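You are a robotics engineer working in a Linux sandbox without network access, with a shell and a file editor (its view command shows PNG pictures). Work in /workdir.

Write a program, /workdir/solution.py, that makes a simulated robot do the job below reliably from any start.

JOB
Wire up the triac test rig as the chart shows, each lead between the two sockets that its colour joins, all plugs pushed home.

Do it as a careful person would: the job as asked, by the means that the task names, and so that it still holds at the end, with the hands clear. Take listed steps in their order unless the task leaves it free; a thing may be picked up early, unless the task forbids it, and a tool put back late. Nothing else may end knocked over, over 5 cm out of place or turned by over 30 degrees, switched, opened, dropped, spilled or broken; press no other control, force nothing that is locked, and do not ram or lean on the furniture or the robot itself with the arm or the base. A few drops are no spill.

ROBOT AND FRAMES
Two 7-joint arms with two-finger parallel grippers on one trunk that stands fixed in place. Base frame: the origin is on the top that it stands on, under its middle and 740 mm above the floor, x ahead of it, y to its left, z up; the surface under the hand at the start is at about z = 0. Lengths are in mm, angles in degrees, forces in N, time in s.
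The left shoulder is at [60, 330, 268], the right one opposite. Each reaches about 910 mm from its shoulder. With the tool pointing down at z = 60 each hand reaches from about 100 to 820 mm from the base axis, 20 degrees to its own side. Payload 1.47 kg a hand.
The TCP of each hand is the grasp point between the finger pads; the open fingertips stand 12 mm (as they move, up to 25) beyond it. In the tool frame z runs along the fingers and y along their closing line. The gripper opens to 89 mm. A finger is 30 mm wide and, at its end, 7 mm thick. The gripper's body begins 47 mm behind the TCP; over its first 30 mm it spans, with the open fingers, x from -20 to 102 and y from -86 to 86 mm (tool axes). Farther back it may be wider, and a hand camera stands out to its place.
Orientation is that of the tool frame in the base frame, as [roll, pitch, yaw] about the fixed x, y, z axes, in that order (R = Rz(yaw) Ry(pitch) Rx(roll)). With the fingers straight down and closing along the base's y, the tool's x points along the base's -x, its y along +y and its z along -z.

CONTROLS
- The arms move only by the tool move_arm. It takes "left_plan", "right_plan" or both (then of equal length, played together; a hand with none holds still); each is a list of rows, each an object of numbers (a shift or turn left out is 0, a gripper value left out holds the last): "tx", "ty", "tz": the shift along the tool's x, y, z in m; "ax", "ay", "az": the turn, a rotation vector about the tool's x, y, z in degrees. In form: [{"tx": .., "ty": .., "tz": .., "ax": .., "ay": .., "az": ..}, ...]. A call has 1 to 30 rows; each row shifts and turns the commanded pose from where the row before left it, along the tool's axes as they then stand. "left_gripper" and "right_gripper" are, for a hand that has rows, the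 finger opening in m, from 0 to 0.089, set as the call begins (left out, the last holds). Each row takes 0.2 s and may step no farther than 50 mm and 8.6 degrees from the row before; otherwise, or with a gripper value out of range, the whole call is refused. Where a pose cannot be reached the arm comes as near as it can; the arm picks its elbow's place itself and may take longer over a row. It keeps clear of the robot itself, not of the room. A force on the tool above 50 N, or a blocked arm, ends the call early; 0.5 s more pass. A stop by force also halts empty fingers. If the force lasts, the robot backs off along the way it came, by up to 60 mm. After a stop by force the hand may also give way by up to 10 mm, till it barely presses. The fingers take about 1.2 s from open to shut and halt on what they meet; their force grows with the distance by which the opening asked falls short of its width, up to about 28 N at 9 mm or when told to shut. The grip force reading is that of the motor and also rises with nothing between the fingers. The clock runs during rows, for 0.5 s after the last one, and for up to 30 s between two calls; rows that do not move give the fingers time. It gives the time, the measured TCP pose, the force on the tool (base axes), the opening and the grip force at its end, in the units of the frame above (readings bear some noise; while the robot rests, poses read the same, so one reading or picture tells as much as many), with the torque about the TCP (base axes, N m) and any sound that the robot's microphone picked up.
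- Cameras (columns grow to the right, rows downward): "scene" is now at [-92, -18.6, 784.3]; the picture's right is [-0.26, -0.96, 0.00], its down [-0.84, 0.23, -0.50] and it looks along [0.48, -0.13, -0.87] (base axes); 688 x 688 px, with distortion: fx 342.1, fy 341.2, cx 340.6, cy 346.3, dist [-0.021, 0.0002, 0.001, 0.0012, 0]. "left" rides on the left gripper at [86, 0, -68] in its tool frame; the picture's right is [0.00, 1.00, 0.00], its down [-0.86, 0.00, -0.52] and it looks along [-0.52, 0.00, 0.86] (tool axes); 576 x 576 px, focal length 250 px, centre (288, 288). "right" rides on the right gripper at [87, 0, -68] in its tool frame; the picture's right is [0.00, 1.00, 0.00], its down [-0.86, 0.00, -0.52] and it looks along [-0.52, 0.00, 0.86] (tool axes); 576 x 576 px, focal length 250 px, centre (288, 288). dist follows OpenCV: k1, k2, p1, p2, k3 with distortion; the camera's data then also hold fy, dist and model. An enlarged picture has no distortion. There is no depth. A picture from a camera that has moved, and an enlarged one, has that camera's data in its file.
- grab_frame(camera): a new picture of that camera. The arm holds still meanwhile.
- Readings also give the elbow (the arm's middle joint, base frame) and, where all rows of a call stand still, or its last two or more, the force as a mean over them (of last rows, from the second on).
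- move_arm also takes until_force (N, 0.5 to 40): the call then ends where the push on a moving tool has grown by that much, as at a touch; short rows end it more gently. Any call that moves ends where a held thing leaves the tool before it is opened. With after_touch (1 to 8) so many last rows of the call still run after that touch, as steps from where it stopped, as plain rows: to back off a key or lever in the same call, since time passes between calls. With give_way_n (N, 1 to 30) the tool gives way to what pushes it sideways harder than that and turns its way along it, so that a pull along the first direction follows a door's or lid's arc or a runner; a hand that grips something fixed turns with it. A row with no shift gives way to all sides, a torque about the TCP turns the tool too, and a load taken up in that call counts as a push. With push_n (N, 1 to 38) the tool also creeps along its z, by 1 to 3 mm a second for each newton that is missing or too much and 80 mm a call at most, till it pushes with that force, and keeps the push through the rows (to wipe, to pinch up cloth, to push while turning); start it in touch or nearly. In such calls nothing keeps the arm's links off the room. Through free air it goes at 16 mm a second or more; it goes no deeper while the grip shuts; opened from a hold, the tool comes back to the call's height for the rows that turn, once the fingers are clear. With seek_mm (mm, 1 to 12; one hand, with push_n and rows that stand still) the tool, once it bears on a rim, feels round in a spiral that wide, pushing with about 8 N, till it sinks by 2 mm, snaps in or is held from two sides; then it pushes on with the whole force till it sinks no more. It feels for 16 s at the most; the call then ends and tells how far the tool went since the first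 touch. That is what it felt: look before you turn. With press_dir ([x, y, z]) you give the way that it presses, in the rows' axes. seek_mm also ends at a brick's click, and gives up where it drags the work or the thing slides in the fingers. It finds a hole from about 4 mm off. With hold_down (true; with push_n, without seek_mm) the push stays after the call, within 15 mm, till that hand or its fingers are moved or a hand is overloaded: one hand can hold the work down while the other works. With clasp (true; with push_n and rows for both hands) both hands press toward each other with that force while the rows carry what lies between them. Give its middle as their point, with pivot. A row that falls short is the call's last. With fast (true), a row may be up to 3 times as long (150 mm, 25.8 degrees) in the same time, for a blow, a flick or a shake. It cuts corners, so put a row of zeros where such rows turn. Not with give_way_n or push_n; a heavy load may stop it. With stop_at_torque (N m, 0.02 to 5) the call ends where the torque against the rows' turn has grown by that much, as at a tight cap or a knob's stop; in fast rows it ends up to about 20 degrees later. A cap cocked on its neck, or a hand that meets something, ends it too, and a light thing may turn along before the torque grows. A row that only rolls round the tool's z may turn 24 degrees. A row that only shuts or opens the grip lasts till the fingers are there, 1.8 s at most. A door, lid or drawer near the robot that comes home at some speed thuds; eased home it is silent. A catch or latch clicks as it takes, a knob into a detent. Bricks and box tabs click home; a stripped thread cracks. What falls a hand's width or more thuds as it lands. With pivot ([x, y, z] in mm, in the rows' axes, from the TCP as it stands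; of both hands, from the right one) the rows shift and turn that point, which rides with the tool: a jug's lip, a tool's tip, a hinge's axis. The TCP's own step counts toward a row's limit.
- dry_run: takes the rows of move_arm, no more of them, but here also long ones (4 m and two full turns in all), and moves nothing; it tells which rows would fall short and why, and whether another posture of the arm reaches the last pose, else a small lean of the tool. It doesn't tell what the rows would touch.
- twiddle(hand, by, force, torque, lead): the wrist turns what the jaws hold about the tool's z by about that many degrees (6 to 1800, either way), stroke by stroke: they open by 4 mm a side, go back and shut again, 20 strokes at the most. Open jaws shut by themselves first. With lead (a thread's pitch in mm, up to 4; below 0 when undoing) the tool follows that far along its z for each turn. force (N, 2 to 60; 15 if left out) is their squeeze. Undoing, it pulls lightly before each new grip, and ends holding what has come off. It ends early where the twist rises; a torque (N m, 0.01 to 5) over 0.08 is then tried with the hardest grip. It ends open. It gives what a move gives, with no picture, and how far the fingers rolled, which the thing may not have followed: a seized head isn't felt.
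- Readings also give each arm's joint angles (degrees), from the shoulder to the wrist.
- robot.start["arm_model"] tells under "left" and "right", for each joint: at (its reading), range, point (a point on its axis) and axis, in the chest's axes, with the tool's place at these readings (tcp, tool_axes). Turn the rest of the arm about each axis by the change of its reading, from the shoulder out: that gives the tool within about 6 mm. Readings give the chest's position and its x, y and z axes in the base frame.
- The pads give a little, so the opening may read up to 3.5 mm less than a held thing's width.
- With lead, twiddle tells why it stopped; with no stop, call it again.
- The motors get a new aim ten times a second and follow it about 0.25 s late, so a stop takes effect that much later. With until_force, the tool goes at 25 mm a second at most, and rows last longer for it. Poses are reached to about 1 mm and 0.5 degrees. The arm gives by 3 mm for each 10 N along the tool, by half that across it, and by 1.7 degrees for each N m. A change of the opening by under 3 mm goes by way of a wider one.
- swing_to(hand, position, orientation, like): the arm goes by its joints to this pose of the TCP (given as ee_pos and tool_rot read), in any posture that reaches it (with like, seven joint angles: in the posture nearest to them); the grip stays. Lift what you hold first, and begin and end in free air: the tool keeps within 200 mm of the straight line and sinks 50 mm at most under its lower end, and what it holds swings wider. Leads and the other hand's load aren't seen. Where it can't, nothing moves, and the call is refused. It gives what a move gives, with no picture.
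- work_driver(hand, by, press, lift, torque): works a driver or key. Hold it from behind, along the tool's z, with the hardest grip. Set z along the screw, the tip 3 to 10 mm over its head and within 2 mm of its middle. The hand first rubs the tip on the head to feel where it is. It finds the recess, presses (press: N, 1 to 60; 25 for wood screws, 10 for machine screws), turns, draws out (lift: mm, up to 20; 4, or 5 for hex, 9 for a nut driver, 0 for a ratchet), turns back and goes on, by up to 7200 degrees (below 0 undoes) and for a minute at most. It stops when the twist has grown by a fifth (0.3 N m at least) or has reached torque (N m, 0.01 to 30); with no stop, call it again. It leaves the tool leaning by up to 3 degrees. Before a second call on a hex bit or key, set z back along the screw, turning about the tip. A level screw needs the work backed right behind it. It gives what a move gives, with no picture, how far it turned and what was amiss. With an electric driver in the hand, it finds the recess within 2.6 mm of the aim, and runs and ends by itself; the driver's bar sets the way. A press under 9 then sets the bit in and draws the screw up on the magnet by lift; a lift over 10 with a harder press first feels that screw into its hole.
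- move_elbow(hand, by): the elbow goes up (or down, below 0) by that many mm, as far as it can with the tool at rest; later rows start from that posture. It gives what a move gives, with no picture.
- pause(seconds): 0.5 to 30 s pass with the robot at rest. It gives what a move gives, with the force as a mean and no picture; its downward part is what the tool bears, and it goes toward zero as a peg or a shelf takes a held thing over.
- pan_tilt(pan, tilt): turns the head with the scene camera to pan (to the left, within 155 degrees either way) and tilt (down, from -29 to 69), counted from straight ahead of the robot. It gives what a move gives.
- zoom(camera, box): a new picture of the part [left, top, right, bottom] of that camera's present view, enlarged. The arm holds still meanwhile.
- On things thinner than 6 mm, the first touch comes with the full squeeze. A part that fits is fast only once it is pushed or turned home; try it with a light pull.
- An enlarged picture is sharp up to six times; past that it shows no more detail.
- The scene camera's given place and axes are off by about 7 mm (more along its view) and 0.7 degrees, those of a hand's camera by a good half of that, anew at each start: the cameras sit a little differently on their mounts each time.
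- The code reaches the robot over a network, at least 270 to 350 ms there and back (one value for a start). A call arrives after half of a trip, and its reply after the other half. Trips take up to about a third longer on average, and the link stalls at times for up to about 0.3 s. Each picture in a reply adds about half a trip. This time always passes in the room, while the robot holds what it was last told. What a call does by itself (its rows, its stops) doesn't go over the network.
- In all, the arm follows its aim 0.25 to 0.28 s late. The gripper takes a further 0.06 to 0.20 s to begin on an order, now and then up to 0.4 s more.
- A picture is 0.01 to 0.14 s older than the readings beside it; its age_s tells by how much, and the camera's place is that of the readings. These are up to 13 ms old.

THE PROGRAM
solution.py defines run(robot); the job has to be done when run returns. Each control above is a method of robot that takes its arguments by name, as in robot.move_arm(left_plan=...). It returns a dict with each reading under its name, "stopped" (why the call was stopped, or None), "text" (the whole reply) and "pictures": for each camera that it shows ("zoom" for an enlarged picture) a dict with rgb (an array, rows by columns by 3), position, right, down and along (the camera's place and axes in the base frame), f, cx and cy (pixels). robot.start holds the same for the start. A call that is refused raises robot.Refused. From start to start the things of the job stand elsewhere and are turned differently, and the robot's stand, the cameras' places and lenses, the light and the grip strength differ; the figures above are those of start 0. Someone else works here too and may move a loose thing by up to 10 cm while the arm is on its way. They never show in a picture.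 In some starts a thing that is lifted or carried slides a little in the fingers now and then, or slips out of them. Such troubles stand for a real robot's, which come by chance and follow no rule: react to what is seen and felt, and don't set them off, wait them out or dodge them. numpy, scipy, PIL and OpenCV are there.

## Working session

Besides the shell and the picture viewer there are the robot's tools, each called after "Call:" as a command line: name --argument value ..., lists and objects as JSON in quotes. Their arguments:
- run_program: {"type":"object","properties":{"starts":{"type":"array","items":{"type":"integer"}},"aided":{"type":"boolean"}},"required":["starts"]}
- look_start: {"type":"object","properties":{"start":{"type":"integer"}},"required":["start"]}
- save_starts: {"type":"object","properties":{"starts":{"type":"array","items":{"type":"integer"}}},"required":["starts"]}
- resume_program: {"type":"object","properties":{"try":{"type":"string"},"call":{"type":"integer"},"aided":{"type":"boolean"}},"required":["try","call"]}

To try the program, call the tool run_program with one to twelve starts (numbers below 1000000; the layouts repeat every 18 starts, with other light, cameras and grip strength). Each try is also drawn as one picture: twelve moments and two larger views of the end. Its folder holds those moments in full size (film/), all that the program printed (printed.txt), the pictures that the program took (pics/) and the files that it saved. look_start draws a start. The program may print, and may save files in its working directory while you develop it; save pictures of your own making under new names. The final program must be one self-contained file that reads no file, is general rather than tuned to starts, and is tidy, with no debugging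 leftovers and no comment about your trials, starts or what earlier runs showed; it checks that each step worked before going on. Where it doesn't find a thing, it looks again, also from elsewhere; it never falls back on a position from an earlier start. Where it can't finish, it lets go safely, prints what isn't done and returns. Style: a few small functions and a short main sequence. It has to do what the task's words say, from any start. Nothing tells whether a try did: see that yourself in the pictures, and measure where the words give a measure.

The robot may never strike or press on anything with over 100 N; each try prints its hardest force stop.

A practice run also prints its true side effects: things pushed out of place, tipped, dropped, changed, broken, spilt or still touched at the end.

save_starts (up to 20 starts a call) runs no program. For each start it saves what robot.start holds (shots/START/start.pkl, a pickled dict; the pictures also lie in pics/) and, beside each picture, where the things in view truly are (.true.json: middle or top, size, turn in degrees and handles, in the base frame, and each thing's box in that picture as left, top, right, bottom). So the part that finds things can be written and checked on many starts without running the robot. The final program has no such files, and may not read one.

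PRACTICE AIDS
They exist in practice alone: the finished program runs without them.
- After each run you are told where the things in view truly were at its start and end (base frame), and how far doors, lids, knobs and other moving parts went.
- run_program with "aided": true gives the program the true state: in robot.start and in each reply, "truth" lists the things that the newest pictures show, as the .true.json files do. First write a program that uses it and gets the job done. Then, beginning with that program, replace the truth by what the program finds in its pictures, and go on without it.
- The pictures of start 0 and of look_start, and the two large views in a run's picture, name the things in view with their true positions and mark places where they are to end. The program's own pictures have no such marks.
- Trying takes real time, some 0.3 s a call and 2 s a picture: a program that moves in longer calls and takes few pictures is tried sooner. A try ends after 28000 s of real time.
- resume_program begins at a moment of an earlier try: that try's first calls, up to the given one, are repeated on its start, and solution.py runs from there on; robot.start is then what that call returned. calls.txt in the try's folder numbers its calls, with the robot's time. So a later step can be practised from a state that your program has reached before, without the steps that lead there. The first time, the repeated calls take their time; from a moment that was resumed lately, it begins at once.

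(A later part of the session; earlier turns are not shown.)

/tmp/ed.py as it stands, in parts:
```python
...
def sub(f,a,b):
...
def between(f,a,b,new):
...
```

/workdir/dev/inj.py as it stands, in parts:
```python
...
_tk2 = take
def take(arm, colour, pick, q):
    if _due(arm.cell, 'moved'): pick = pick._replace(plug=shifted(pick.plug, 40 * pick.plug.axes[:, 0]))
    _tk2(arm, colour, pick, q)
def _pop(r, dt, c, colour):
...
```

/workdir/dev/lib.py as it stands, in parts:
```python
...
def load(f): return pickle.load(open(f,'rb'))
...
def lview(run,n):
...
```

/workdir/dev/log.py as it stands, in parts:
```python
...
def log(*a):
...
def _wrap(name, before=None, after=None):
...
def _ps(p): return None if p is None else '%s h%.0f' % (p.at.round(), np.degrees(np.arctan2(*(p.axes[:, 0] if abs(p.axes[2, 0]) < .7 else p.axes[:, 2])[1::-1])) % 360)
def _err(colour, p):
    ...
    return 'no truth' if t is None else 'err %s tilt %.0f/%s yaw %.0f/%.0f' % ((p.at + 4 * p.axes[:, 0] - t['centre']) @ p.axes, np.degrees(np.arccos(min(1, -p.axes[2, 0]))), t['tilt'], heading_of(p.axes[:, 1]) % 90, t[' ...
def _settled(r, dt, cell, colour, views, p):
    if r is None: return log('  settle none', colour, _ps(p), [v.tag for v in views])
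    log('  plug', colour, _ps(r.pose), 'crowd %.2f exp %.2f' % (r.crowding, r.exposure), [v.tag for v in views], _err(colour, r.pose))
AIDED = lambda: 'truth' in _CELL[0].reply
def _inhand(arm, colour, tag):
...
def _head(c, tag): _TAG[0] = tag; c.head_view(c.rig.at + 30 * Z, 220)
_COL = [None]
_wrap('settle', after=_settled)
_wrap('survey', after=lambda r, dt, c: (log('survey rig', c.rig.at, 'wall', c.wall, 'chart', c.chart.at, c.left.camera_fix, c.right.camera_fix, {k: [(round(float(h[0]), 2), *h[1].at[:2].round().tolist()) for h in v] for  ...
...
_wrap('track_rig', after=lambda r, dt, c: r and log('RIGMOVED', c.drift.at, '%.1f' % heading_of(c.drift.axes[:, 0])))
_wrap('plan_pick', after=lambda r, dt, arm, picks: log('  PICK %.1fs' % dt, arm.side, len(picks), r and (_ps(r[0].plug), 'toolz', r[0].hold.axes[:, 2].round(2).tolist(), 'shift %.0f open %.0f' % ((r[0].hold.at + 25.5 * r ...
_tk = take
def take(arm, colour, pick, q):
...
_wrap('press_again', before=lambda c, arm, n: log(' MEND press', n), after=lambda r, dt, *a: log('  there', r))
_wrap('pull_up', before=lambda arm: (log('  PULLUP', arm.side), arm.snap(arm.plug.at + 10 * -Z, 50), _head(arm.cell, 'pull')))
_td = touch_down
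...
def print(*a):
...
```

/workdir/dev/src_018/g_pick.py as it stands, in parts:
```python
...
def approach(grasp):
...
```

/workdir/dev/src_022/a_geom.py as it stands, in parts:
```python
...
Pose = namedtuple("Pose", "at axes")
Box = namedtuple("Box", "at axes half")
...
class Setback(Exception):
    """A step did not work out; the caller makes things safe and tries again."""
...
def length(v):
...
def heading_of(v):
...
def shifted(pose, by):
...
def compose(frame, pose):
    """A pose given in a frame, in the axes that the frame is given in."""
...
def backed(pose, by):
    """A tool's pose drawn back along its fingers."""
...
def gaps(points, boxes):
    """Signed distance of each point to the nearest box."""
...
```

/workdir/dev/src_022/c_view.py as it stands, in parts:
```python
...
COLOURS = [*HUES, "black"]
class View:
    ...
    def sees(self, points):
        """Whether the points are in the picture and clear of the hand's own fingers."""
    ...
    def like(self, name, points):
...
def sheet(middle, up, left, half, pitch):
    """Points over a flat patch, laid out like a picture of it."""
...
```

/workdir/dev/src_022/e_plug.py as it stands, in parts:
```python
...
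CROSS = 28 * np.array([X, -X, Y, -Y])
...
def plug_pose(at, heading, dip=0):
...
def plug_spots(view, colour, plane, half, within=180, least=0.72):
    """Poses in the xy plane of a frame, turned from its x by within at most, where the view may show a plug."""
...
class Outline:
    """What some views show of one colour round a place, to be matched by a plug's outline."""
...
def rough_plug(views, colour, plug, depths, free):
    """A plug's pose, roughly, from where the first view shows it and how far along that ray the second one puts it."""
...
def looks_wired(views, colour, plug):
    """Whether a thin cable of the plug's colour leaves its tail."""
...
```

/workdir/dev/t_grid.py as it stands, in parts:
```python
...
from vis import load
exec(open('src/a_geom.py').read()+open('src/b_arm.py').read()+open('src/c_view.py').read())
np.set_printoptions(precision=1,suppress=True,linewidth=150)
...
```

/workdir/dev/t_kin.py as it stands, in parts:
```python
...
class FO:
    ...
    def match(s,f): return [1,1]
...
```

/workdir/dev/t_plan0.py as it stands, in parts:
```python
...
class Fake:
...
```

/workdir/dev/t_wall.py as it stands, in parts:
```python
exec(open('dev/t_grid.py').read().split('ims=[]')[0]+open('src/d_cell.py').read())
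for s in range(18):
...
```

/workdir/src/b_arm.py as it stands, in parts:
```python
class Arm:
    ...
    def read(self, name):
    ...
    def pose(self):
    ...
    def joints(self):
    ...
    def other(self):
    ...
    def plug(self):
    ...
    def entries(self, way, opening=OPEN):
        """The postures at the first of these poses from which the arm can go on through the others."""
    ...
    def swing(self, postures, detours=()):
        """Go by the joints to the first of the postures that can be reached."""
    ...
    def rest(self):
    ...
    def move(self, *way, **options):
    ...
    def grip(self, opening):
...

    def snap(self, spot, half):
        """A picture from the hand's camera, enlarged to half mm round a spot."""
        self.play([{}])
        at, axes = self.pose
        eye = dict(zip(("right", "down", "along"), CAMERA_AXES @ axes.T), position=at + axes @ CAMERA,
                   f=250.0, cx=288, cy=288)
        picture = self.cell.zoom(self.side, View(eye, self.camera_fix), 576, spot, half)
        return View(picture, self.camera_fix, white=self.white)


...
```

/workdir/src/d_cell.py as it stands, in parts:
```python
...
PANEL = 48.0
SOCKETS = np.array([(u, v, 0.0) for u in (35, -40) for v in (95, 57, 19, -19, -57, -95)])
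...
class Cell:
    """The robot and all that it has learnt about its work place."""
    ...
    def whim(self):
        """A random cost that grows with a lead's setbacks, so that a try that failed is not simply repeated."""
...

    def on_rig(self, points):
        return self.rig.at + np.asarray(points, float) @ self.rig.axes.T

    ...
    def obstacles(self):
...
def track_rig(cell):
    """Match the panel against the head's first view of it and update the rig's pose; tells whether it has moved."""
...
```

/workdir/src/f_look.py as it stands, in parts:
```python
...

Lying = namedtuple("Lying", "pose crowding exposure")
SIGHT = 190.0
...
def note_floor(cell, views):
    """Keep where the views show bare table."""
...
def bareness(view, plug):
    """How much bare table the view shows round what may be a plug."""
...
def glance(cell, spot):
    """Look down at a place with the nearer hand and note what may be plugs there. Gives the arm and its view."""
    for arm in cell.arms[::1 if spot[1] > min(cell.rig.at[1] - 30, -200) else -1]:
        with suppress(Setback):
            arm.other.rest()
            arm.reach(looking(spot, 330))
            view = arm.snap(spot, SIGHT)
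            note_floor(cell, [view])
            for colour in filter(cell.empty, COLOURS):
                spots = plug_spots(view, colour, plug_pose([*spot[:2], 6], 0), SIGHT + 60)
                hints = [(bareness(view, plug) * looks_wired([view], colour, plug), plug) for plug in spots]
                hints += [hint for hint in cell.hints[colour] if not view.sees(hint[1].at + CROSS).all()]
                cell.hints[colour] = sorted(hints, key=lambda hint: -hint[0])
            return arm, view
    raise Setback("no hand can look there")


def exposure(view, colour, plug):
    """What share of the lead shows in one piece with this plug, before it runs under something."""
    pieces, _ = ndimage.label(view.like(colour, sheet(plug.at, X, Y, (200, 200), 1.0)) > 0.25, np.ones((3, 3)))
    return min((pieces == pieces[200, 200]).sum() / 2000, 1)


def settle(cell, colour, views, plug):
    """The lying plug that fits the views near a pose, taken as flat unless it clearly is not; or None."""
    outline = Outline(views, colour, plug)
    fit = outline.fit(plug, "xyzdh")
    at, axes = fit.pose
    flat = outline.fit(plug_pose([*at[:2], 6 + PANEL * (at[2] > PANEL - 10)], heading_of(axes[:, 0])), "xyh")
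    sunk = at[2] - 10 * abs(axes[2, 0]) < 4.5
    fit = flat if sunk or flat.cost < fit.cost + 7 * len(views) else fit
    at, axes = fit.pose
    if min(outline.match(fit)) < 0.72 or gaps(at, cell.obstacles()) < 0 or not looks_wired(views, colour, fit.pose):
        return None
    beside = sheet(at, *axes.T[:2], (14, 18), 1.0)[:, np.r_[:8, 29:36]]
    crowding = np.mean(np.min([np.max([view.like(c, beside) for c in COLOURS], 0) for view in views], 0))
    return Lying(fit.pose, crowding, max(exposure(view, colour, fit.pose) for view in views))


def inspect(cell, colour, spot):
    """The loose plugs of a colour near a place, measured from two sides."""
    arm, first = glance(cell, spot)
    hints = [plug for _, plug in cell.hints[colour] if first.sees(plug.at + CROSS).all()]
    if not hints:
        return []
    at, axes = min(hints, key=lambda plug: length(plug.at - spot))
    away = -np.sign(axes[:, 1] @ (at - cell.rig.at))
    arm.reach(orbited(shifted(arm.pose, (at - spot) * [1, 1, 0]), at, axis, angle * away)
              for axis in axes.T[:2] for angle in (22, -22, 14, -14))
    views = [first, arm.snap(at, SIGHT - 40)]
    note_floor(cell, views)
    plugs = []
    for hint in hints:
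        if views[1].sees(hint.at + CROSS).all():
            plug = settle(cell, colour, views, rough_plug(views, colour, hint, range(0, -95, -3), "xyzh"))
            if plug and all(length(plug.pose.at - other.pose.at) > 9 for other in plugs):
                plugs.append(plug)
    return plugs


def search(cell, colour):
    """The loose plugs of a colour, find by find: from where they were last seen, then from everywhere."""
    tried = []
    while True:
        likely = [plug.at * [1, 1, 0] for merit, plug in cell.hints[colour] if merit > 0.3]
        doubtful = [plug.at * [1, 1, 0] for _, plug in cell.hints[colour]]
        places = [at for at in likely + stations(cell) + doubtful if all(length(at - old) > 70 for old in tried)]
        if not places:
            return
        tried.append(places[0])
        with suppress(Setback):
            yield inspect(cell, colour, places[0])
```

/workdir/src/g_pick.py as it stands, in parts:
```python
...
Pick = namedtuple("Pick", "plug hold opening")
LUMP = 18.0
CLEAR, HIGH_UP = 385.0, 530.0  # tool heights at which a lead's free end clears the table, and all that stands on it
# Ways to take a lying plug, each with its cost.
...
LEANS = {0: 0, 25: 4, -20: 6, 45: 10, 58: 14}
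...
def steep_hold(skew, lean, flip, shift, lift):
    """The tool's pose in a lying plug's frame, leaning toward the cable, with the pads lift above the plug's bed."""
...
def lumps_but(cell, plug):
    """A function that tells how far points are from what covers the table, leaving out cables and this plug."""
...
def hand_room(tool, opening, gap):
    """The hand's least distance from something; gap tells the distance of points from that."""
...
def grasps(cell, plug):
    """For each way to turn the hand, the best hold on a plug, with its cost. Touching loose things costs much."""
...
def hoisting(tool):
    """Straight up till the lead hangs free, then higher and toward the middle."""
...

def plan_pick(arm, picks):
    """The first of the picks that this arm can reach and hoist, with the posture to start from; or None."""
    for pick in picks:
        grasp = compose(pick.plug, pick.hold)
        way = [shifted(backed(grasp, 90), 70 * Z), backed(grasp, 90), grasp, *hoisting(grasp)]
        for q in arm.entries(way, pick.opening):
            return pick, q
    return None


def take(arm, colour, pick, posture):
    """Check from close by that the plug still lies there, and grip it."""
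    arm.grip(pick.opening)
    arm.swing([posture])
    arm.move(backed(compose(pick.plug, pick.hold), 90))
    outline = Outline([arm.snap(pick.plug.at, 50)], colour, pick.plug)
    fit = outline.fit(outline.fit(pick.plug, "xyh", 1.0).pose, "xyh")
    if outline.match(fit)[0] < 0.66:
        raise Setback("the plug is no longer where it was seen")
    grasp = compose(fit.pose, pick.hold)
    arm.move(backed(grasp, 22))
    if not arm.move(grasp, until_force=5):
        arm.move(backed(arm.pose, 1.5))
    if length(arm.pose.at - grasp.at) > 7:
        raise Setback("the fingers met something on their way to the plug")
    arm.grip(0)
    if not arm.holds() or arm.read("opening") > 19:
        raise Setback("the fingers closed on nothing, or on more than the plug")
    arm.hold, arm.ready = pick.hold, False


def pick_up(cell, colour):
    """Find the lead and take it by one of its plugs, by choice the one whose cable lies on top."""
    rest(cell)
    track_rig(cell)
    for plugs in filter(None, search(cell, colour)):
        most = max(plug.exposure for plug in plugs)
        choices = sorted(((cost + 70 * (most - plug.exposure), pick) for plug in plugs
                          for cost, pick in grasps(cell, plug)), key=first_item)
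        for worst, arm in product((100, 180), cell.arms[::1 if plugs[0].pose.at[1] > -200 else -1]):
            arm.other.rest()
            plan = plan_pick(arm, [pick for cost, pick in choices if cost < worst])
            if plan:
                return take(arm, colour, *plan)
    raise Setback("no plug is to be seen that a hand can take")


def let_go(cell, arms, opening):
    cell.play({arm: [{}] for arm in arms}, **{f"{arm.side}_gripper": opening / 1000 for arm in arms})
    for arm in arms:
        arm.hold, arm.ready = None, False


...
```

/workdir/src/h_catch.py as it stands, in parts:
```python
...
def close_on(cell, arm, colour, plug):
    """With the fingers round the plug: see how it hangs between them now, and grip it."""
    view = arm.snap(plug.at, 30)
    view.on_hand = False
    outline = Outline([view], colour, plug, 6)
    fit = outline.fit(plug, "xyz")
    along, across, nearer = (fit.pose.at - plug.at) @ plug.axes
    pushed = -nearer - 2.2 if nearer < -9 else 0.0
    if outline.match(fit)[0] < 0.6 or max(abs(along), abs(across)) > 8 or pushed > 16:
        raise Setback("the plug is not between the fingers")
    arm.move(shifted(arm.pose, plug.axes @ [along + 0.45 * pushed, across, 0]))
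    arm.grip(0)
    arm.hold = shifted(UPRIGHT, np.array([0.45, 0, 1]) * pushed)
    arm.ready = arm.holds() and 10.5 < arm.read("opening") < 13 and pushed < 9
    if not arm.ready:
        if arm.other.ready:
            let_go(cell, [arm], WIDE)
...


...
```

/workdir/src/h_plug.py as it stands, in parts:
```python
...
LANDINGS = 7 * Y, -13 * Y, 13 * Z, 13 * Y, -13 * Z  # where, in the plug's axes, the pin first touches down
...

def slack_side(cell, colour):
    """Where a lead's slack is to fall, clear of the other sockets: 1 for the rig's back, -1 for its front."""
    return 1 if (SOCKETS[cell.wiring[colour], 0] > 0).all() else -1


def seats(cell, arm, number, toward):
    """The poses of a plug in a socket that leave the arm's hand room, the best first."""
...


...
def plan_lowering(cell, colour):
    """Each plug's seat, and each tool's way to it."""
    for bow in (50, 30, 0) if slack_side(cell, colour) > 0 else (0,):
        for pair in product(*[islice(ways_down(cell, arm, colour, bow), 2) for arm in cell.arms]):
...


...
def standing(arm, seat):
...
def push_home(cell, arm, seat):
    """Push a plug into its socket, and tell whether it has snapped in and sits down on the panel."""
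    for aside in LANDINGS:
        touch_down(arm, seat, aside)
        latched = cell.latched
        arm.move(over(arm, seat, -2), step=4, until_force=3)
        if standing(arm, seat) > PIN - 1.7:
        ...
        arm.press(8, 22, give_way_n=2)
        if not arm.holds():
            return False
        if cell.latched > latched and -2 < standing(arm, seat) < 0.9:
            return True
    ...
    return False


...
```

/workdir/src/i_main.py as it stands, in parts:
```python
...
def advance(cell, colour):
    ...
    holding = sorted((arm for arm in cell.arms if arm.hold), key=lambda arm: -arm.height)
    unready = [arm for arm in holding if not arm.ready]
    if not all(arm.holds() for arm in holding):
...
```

View /tmp/a.png

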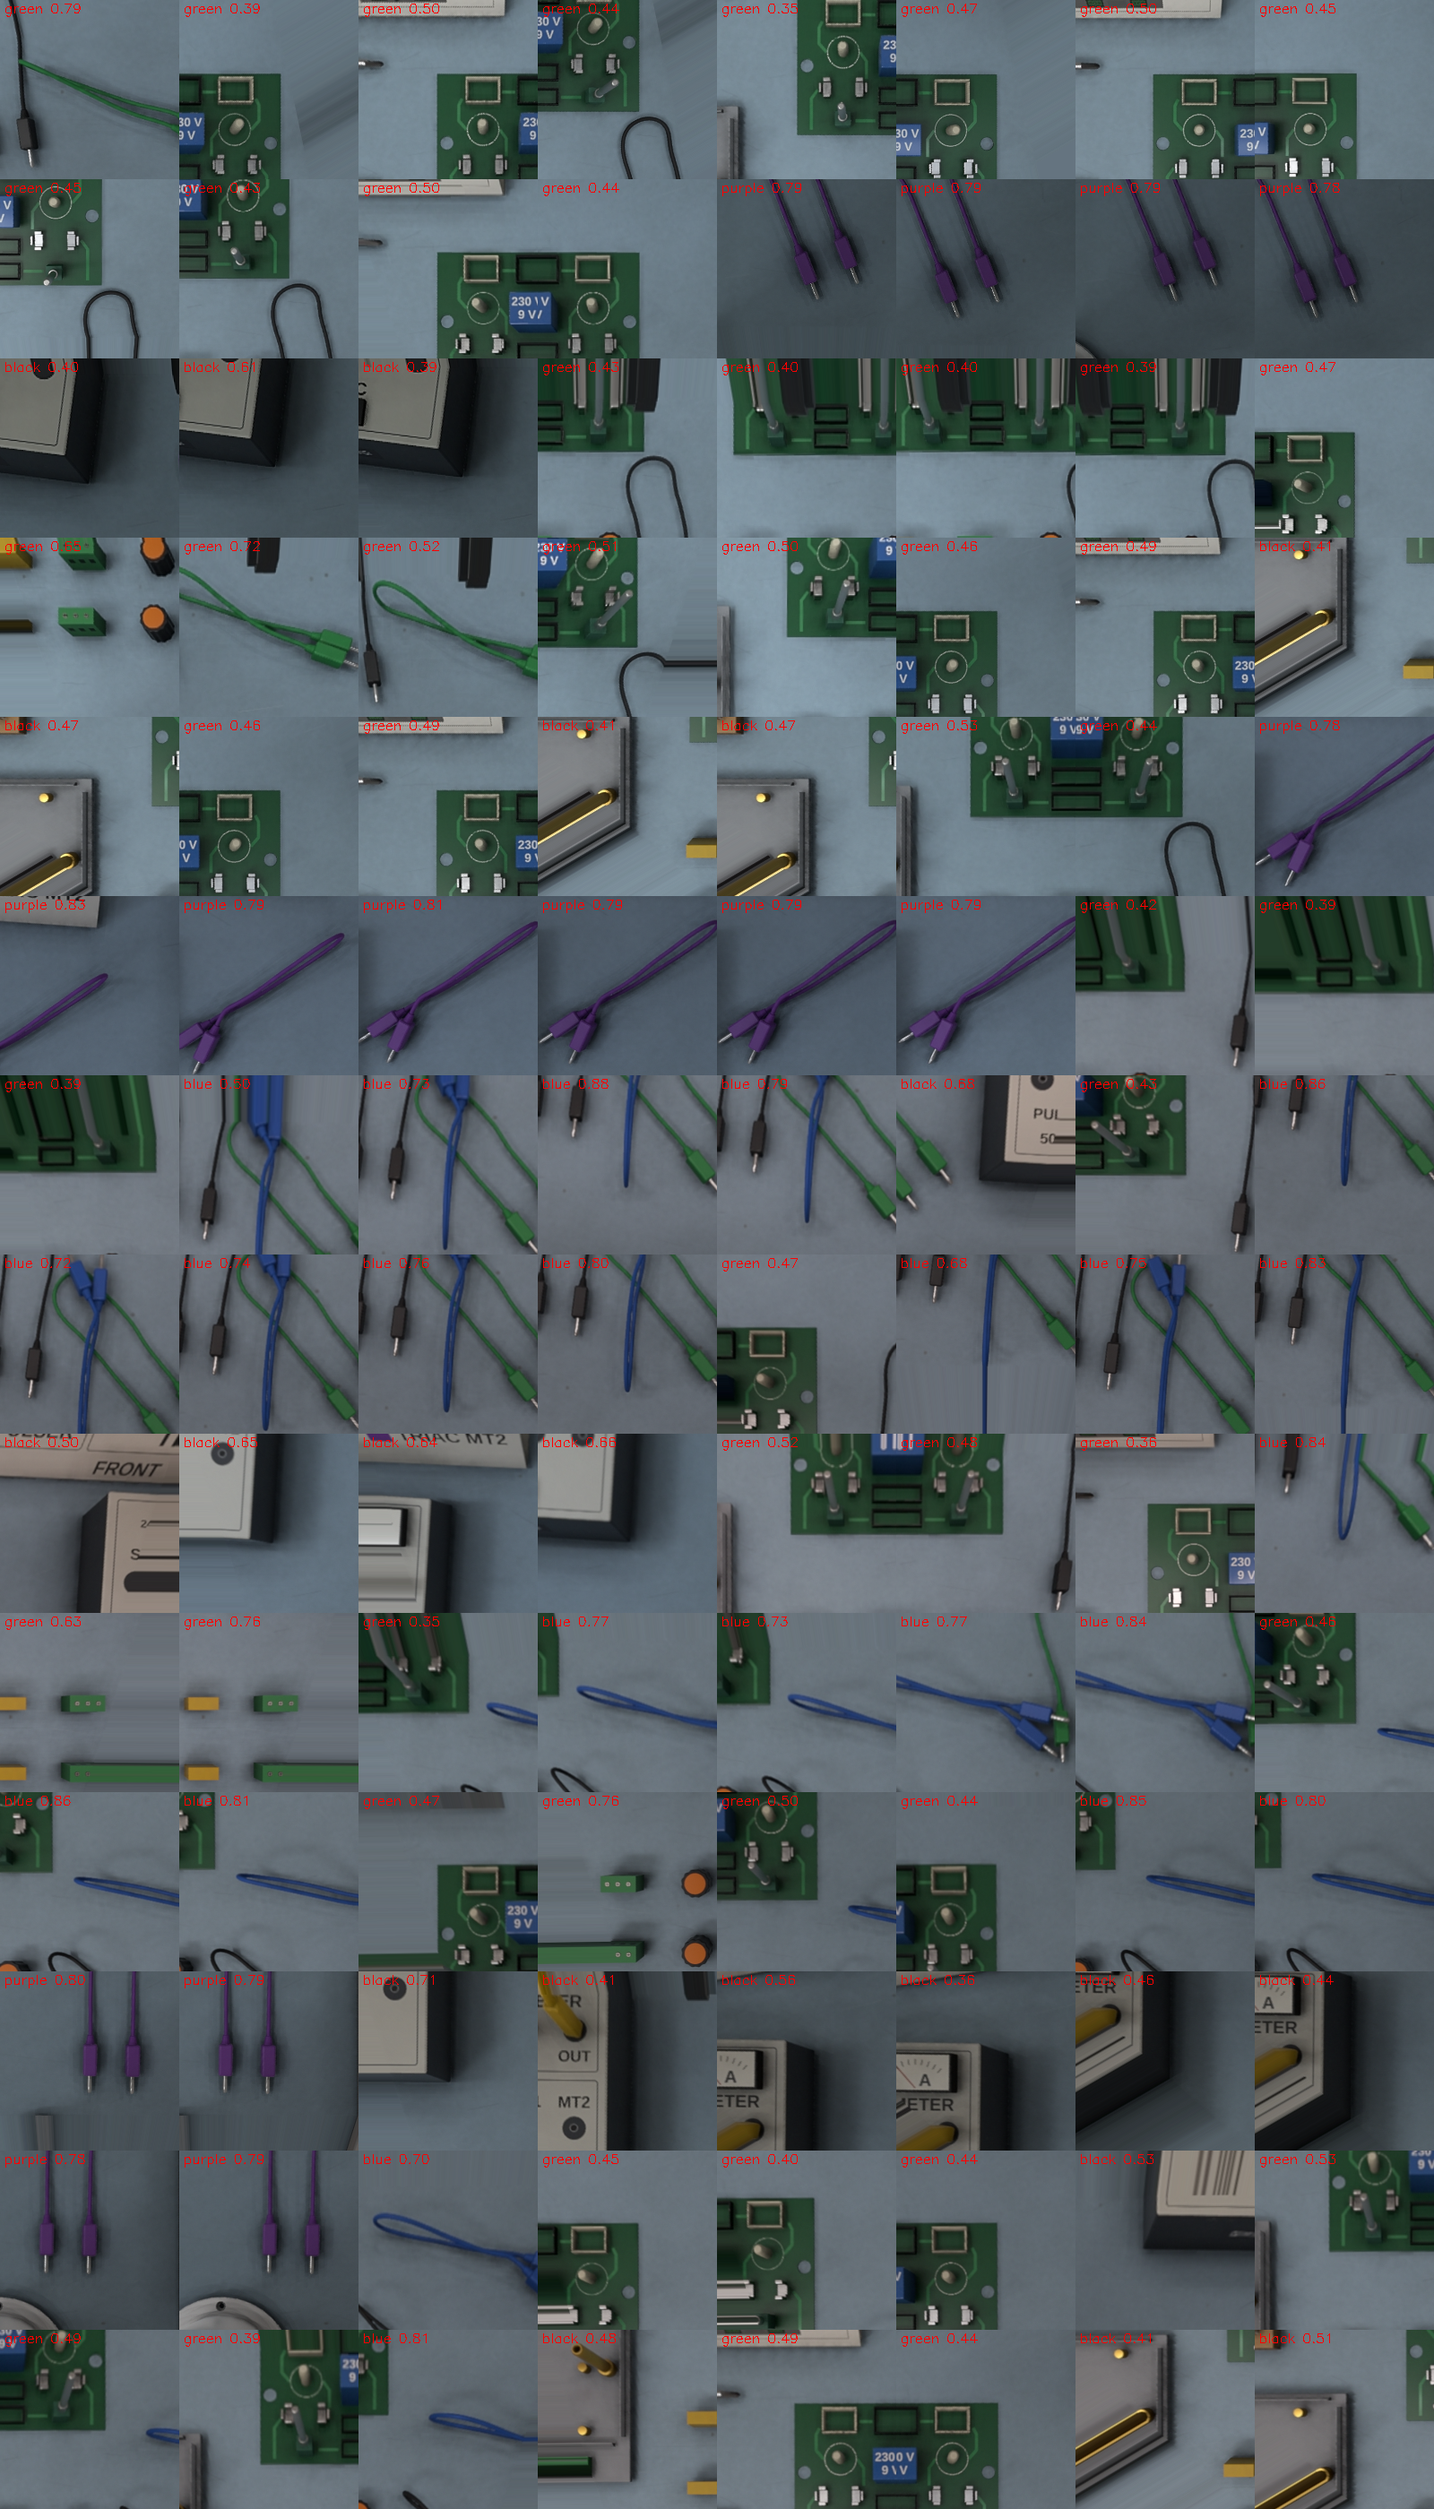

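```bash
cd /workdir; cp -r src dev/src_026; cat > /tmp/e1.py <<'EOF'
import sys; sys.path.insert(0,'/tmp')
from ed import *
f='src/f_look.py'
sub(f,'Lying = namedtuple("Lying", "pose crowding exposure")','Lying = namedtuple("Lying", "pose clear crowding exposure")')
between(f,'def exposure(','def inspect(','''def exposure(view, colour, plug):
    """How many leads' worth of the colour shows in one piece with this plug, before it runs under something."""
    pieces, _ = ndimage.label(view.like(colour, sheet(plug.at, X, Y, (200, 200), 1.0)) > 0.25, np.ones((3, 3)))
    return (pieces == pieces[200, 200]).sum() / 2000


def settle(colour, views, plug):
    """The pose of a lying plug that fits the views near a guess, taken as flat unless it clearly is not; or None."""
    outline = Outline(views, colour, plug)
    fit = outline.fit(plug, "xyzdh")
    at, axes = fit.pose
    flat = outline.fit(plug_pose([*at[:2], 6 + PANEL * (at[2] > PANEL - 10)], heading_of(axes[:, 0])), "xyh")
    sunk = at[2] - 10 * abs(axes[2, 0]) < 4.5
    fit = flat if sunk or flat.cost < fit.cost + 7 * len(views) else fit
    return fit.pose if min(outline.match(fit)) > 0.72 and looks_wired(views, colour, fit.pose) else None


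def lying(cell, colour, views, hint):
    """What lies where a plug was hinted at: a plug that is clear to see, one in a heap of its lead, or None."""
    clear = settle(colour, views, rough_plug(views, colour, hint, range(0, -95, -3), "xyzh"))
    at, axes = pose = clear or hint
    beside = sheet(at, *axes.T[:2], (14, 18), 1.0)[:, np.r_[:8, 29:36]]
    crowding = np.mean(np.min([np.max([view.like(c, beside) for c in COLOURS], 0) for view in views], 0))
    shown = max(exposure(view, colour, pose) for view in views)
    heap = crowding > 0.1 and 0.7 < shown < 1.4 and bareness(views[0], pose) > 0.35
    return Lying(pose, bool(clear), crowding, min(shown, 1)) if (clear or heap) and gaps(at, cell.obstacles()) > 0 else None


''')
between(f,'''    plugs = []
    for hint in hints:''','def search(','''    found = [lying(cell, colour, views, hint) for hint in hints if views[1].sees(hint.at + CROSS).all()]
    found = sorted(filter(None, found), key=lambda plug: not plug.clear)
    return [plug for k, plug in enumerate(found) if all(length(plug.pose.at - seen.pose.at) > 9 for seen in found[:k])]


''')
sub(f,'''    for arm in cell.arms[::1 if spot[1] > min(cell.rig.at[1] - 30, -200) else -1]:''','''    for arm in cell.nearer_first(spot):''')
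f='src/d_cell.py'
sub(f,'''    def on_rig(self, points):''','''    def nearer_first(self, spot):
        return self.arms[::1 if spot[1] > min(self.rig.at[1] - 30, -200) else -1]

    def slack_side(self, colour):
        """Where a lead's slack is to fall, clear of the other sockets: 1 for the rig's back, -1 for its front."""
        return 1 if (SOCKETS[self.wiring[colour], 0] > 0).all() else -1

    def on_rig(self, points):''')
f='src/h_plug.py'
between(f,'def slack_side(','def seats(','')
sub(f,'slack_side(cell, colour)\n','cell.slack_side(colour)\n')
sub(f,'if slack_side(cell, colour) > 0','if cell.slack_side(colour) > 0')
sub(f,'''    for aside in LANDINGS:
        touch_down''','''    for aside in LANDINGS:
        if not arm.holds_square():
            break
        touch_down''')
sub(f,'''        if not arm.holds():
            return False
        if cell.latched > latched and -2 < standing(arm, seat) < 0.9:''','''        if cell.latched > latched and -2 < standing(arm, seat) < 0.9:''')
f='src/b_arm.py'
sub(f,'''    def snap(self''','''    def holds_square(self):
        return self.holds() and 10.5 < self.read("opening") < 13

    def snap(self''')
f='src/h_catch.py'
sub(f,'arm.ready = arm.holds() and 10.5 < arm.read("opening") < 13 and pushed < 9','arm.ready = arm.holds_square() and pushed < 9')
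f='src/i_main.py'
sub(f,'if not arm.ready]','if not (arm.ready and arm.holds_square())]')
f='src/g_pick.py'
between(f,'def plan_pick(','    outline = Outline([arm.snap','''def approach(arm, choices):
    """Bring the hand to just before the cheapest pick that it can reach and hoist, and give that pick; or None."""
    arm.other.rest()
    for _, pick in sorted(choices, key=first_item):
        grasp = compose(pick.plug, pick.hold)
        way = [shifted(backed(grasp, 90), 70 * Z), backed(grasp, 90), grasp, *hoisting(grasp)]
        for q in arm.entries(way, pick.opening):
            arm.grip(pick.opening)
            arm.swing([q])
            arm.move(way[1])
            return pick
    return None


def take(arm, colour, pick):
    """Check from close by that the plug still lies there, and grip it."""
''')
between(f,'def pick_up(','def let_go(','''def shoves(cell, plug):
    """Ways to set the shut fingers on one side of a plug's top, each costed by the room on that side."""
    fixed, lumps = partial(gaps, boxes=cell.obstacles()), lumps_but(cell, plug)
    for side, flip, (lean, shift) in product((Y, -Y), (0, 180), ((0, 4), (25, 16))):
        hold = shifted(steep_hold(0, lean, flip, shift, 12), 4 * side)
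        tools = [compose(plug, shifted(hold, aside * side)) for aside in (0, 12, 24, SHOVE)]
        room = min(hand_room(tool, 0, lumps) for tool in tools[1:])
        if room > -3 and min(hand_room(tool, 0, fixed) for tool in tools) > 0:
            yield LEANS[lean] - 5 * min(room, 8) + cell.whim(), Pick(plug, hold, 0.0)


def shove(cell, plugs):
    """Drag one of the plugs, which cannot be taken as they lie, toward bare table under the fingertips."""
    for arm in cell.nearer_first(plugs[0].pose.at):
        if pick := approach(arm, [choice for plug in plugs for choice in shoves(cell, plug.pose)]):
            top = compose(pick.plug, pick.hold)
            arm.move(backed(top, 22))
            arm.move(shifted(top, -6 * Z), step=4, until_force=3)
            start, aside = shifted(arm.pose, -1.5 * Z), np.sign(pick.hold.at[1]) * SHOVE * pick.plug.axes[:, 1]
            arm.move(start, shifted(start, aside), step=5, until_force=10)
            return arm.move(shifted(arm.pose, 15 * Z), backed(arm.pose, 90), step=10)


def drawback(arm, plug, plugs, slack_side):
    """What speaks against beginning with this plug: its cable lies under another, or the slack would fall amiss.

    A lead keeps its bend, so the plug that is taken first decides which way the bend faces on the rig."""
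    bend = sum((other.pose.at - plug.pose.at) @ plug.pose.axes[:, 1] for other in plugs)
    return 70 * (max(other.exposure for other in plugs) - plug.exposure) + 18 * (bend * arm.mirror[1] * slack_side > 0)


def pick_up(cell, colour):
    """Find the lead and take it by one of its plugs; if neither can be taken, shove one clear for the next try."""
    rest(cell)
    track_rig(cell)
    seen = []
    for found in filter(None, search(cell, colour)):
        seen += found
        plugs = [plug for plug in found if plug.clear]
        holds = [(cost, plug, pick) for plug in plugs for cost, pick in grasps(cell, plug)]
        for worst, arm in product((100, 180), cell.nearer_first(found[0].pose.at)):
            choices = [(cost + drawback(arm, plug, plugs, cell.slack_side(colour)), pick) for cost, plug, pick in holds]
            if pick := approach(arm, [choice for choice in choices if choice[0] < worst]):
                return take(arm, colour, pick)
    if seen:
        shove(cell, seen)
    raise Setback("no plug is to be seen that a hand can take")


''')
sub(f,'LUMP = 18.0\n','LUMP, SHOVE = 18.0, 36.0\n')
f='dev/log.py'
between(f,'def _settled(','AIDED =','''def _settled(r, dt, cell, colour, views, p):
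    if r is None: return log('  settle none', colour, _ps(p), [v.tag for v in views])
    log('  plug' if r.clear else '  heap', colour, _ps(r.pose), 'crowd %.2f exp %.2f' % (r.crowding, r.exposure), [v.tag for v in views], _err(colour, r.pose))
''')
sub(f,"_wrap('settle', after","_wrap('lying', after")
between(f,"_wrap('plan_pick'","_tk = take","""_wrap('approach', after=lambda r, dt, arm, picks: picks and log('  PICK %.1fs' % dt, arm.side, len(picks), r and (_ps(r.plug), 'toolz', r.hold.axes[:, 2].round(2).tolist(), 'shift %.0f open %.0f' % ((r.hold.at + 25.5 * r.hold.axes[:, 2])[0], r.opening), 'q', arm.joints.round())))
_wrap('shove', before=lambda c, p: log(' MEND shove', len(p)))
""")
sub(f,'def take(arm, colour, pick, q):\n    try: _tk(arm, colour, pick, q)','def take(arm, colour, pick):\n    try: _tk(arm, colour, pick)')
sub(f,"arm.snap(arm.plug.at + 10 * -Z, 50), _head(arm.cell, 'pull')","arm.hold and arm.snap(arm.plug.at + 10 * -Z, 50), _head(arm.cell, 'pull')")
f='dev/inj.py'
sub(f,'def take(arm, colour, pick, q):','def take(arm, colour, pick):'); sub(f,'_tk2(arm, colour, pick, q)','_tk2(arm, colour, pick)')
EOF
python /tmp/e1.py; grep -h "survey rig" runs/02[56]*/log.txt | awk '{print $5,$6,$7,$8}' | sort -u | tr '\n' ';'; cat > /tmp/p3.py <<'EOF'
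exec(open('/workdir/dev/t_plan0.py').read().split("if __name__")[0])
import re
for run,col,lo,hi in (('026_start76','green',340,455),('026_start78','purple',620,690),('026_start87','blue',255,335),('026_start88','blue',248,340)):
    L=open(f'/workdir/runs/{run}/log.txt').read()
    d=load([f for f in sorted(glob.glob(f'/workdir/runs/{run}/state_*.pkl')) if int(f.split('state_')[1][:4])<=lo][-1]); r=Fake(); r.start={**load('/workdir/shots/0/start.pkl'),**d['reply']}; c=Cell(r)
    c.rig,c.chart,c.wall=Pose(*d['rig']),Box(*d['chart']),d['wall']; c.covered=np.unpackbits(d['covered'])[:c.covered.size].reshape(c.covered.shape).astype(bool)
    ks=sorted({(int(a),int(b)) for a,b in re.findall(r"settle none %s .*\['(\d+)', '(\d+)'\]"%col,L) if lo<=int(a)<=hi})
    for a,b in ks:
        vs=[lview(run,a),lview(run,b)]; note_floor(c,vs)
        for h in plug_spots(vs[0],col,plug_pose([*vs[0].spot[:2],6],0),250):
            if all(v.sees(h.at+CROSS).all() for v in vs):
                p=lying(c,col,vs,h)
                if p: print(run[-2:],a,p.clear,p.pose.at,'h%.0f'%heading_of(p.pose.axes[:,0]),'%.2f %.2f'%p[2:],[(round(k),int(np.sign(q.hold.at[1]))) for k,q in shoves(c,p.pose)][::2])
EOF
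python /tmp/p3.py
```

```text
[ 327.9 -101.8 48.;[ 342.6 -106.2 48.;[ 344. -106.3 48.;[ 350.7 -102.7 48.;[ 359. -101.8 48.;[ 363.8 -187.3 48.;[ 364.7 -258. 48.;[ 365.6 -259. 48.;[ 380.3 -155.1 48.;[ 380.6 -152.9 48.;[ 380.8 -105.7 48.;[ 381.1 -152.4 48.;[ 385.3 -102.9 48.;[ 385.5 -102.7 48.;[ 395.8 -104.6 48.;[ 410. -197. 48.];[ 410.3 -196.9 48.;[325.7 -98.4 48. ];[325.8 -98.7 48. ];[341.4 -93.5 48. ];[354.1 -91. 48. ];[361. -98.1 48. ];[364. -90.1 48. ];[402.7 -91.4 48. ];76 344 False [262.5 -15.    6. ] h-84 0.30 1.00 [(-40, 1), (-40, 1), (-40, -1), (-40, -1)]
76 350 False [263.5 -12.5   6. ] h-84 0.34 1.00 [(-40, 1), (-40, 1)]
76 410 False [253.5 -10.    6. ] h-108 0.52 1.00 [(-40, -1), (-40, -1)]
76 410 False [267. -16.   6.] h-108 0.41 1.00 [(-40, 1), (-40, 1)]
78 625 False [ 385.5 -292.     6. ] h156 0.38 0.97 [(-40, 1), (-40, 1)]
78 625 False [ 394.5 -280.     6. ] h120 0.29 0.97 [(-36, -1)]
78 632 False [ 383.5 -294.     6. ] h156 0.31 1.00 [(-40, 1), (-40, 1)]
78 632 False [ 392.5 -282.     6. ] h120 0.39 1.00 [(-40, -1), (-40, -1)]
78 632 False [ 395.5 -291.     6. ] h-72 0.33 1.00 [(-40, 1), (-40, 1)]
78 681 False [ 384.5 -293.5    6. ] h156 0.32 1.00 [(-40, 1), (-40, 1)]
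78 681 False [ 393.5 -280.     6. ] h120 0.36 1.00 [(-36, -1)]
78 681 False [ 395. -289.    6.] h-72 0.36 1.00 [(-40, 1), (-40, 1)]
78 687 False [ 384. -294.    6.] h156 0.31 1.00 [(-40, 1), (-40, 1)]
78 687 False [ 393.  -280.5    6. ] h120 0.36 1.00 [(-40, -1), (-40, -1)]
78 687 False [ 396. -291.    6.] h-72 0.34 1.00 [(-40, 1), (-40, 1), (17, -1)]
87 265 False [390.   -8.5   6. ] h-12 0.46 1.00 [(-40, -1), (-40, -1)]
87 265 False [400.5   9.5   6. ] h24 0.22 1.00 [(-40, 1), (-40, 1), (-3, -1)]
87 271 False [389.5  -9.    6. ] h-12 0.46 1.00 [(-40, -1), (-40, -1)]
87 271 False [397.   10.5   6. ] h24 0.27 1.00 [(-40, 1), (-40, 1), (1, -1)]
88 253 False [359. 111.   6.] h-132 0.30 1.00 [(-40, -1), (-40, -1)]
88 253 False [380. 105.   6.] h-108 0.39 1.00 [(-40, 1), (-40, 1)]
88 259 False [378. 103.   6.] h-108 0.39 1.00 [(-40, 1), (-40, 1)]
88 259 False [358.5 110.5   6. ] h-132 0.31 1.00 [(-40, -1), (-40, -1)]
88 285 False [381.  107.5   6. ] h-96 0.33 1.00 [(-32, 1), (-32, 1)]
88 285 False [361.5 110.5   6. ] h-132 0.40 1.00 [(-40, -1), (-40, -1)]
88 285 False [378. 127.   6.] h36 0.28 1.00 [(-40, 1), (-40, 1)]
88 291 False [378.5 104.1   6. ] h-108 0.35 1.00 [(-40, 1), (-40, 1)]
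88 291 False [357.5 108.6   6. ] h-120 0.36 1.00 [(-40, -1), (-40, -1)]
```

```bash
cd /workdir; ls; ls src dev; wc -l src/*.py; cat dev/build.sh
```

```text
dev
pics
runs
shots
solution.py
src
start0
dev:
ab.py
base.py
build.sh
e1.py
e2.py
e3.py
e4.py
e5.py
e6.py
e7.py
h.py
inj.py
kin.py
layouts.pkl
layouts.py
lib.py
log.py
mkres.py
mont.py
pushes.py
res.py
src_018
src_022
src_026
src_old1
sum.sh
survey.py
t_balls.py
t_bur.py
t_cal.py
t_cal2.py
t_catch.py
t_catch2.py
t_chart.py
t_chk.py
t_close.py
t_close2.py
t_close3.py
t_col.py
t_floor.py
t_g.py
t_g2.py
t_grid.py
t_h2.py
t_hang.py
t_ins.py
t_ins2.py
t_kin.py
t_lay.py
t_like.py
t_mid.py
t_mv.py
t_plan0.py
t_plan1.py
t_plug.py
t_plug2.py
t_rest.py
t_rest2.py
t_trk.py
t_wall.py
t_z.py
tr.py
v.py
vis.py
x1.py
x2.py

src:
a_geom.py
b_arm.py
c_view.py
d_cell.py
e_plug.py
f_look.py
g_pick.py
h_catch.py
h_plug.py
i_main.py
  152 src/a_geom.py
  218 src/b_arm.py
  111 src/c_view.py
  221 src/d_cell.py
  114 src/e_plug.py
  102 src/f_look.py
  156 src/g_pick.py
  182 src/h_catch.py
  228 src/h_plug.py
   95 src/i_main.py
 1579 total
#!/bin/bash
# build.sh [extra dev files]
cd /workdir && cat src/*.py "$@" > solution.py && python -c "import ast;ast.parse(open('solution.py').read())" && wc -l solution.py
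```

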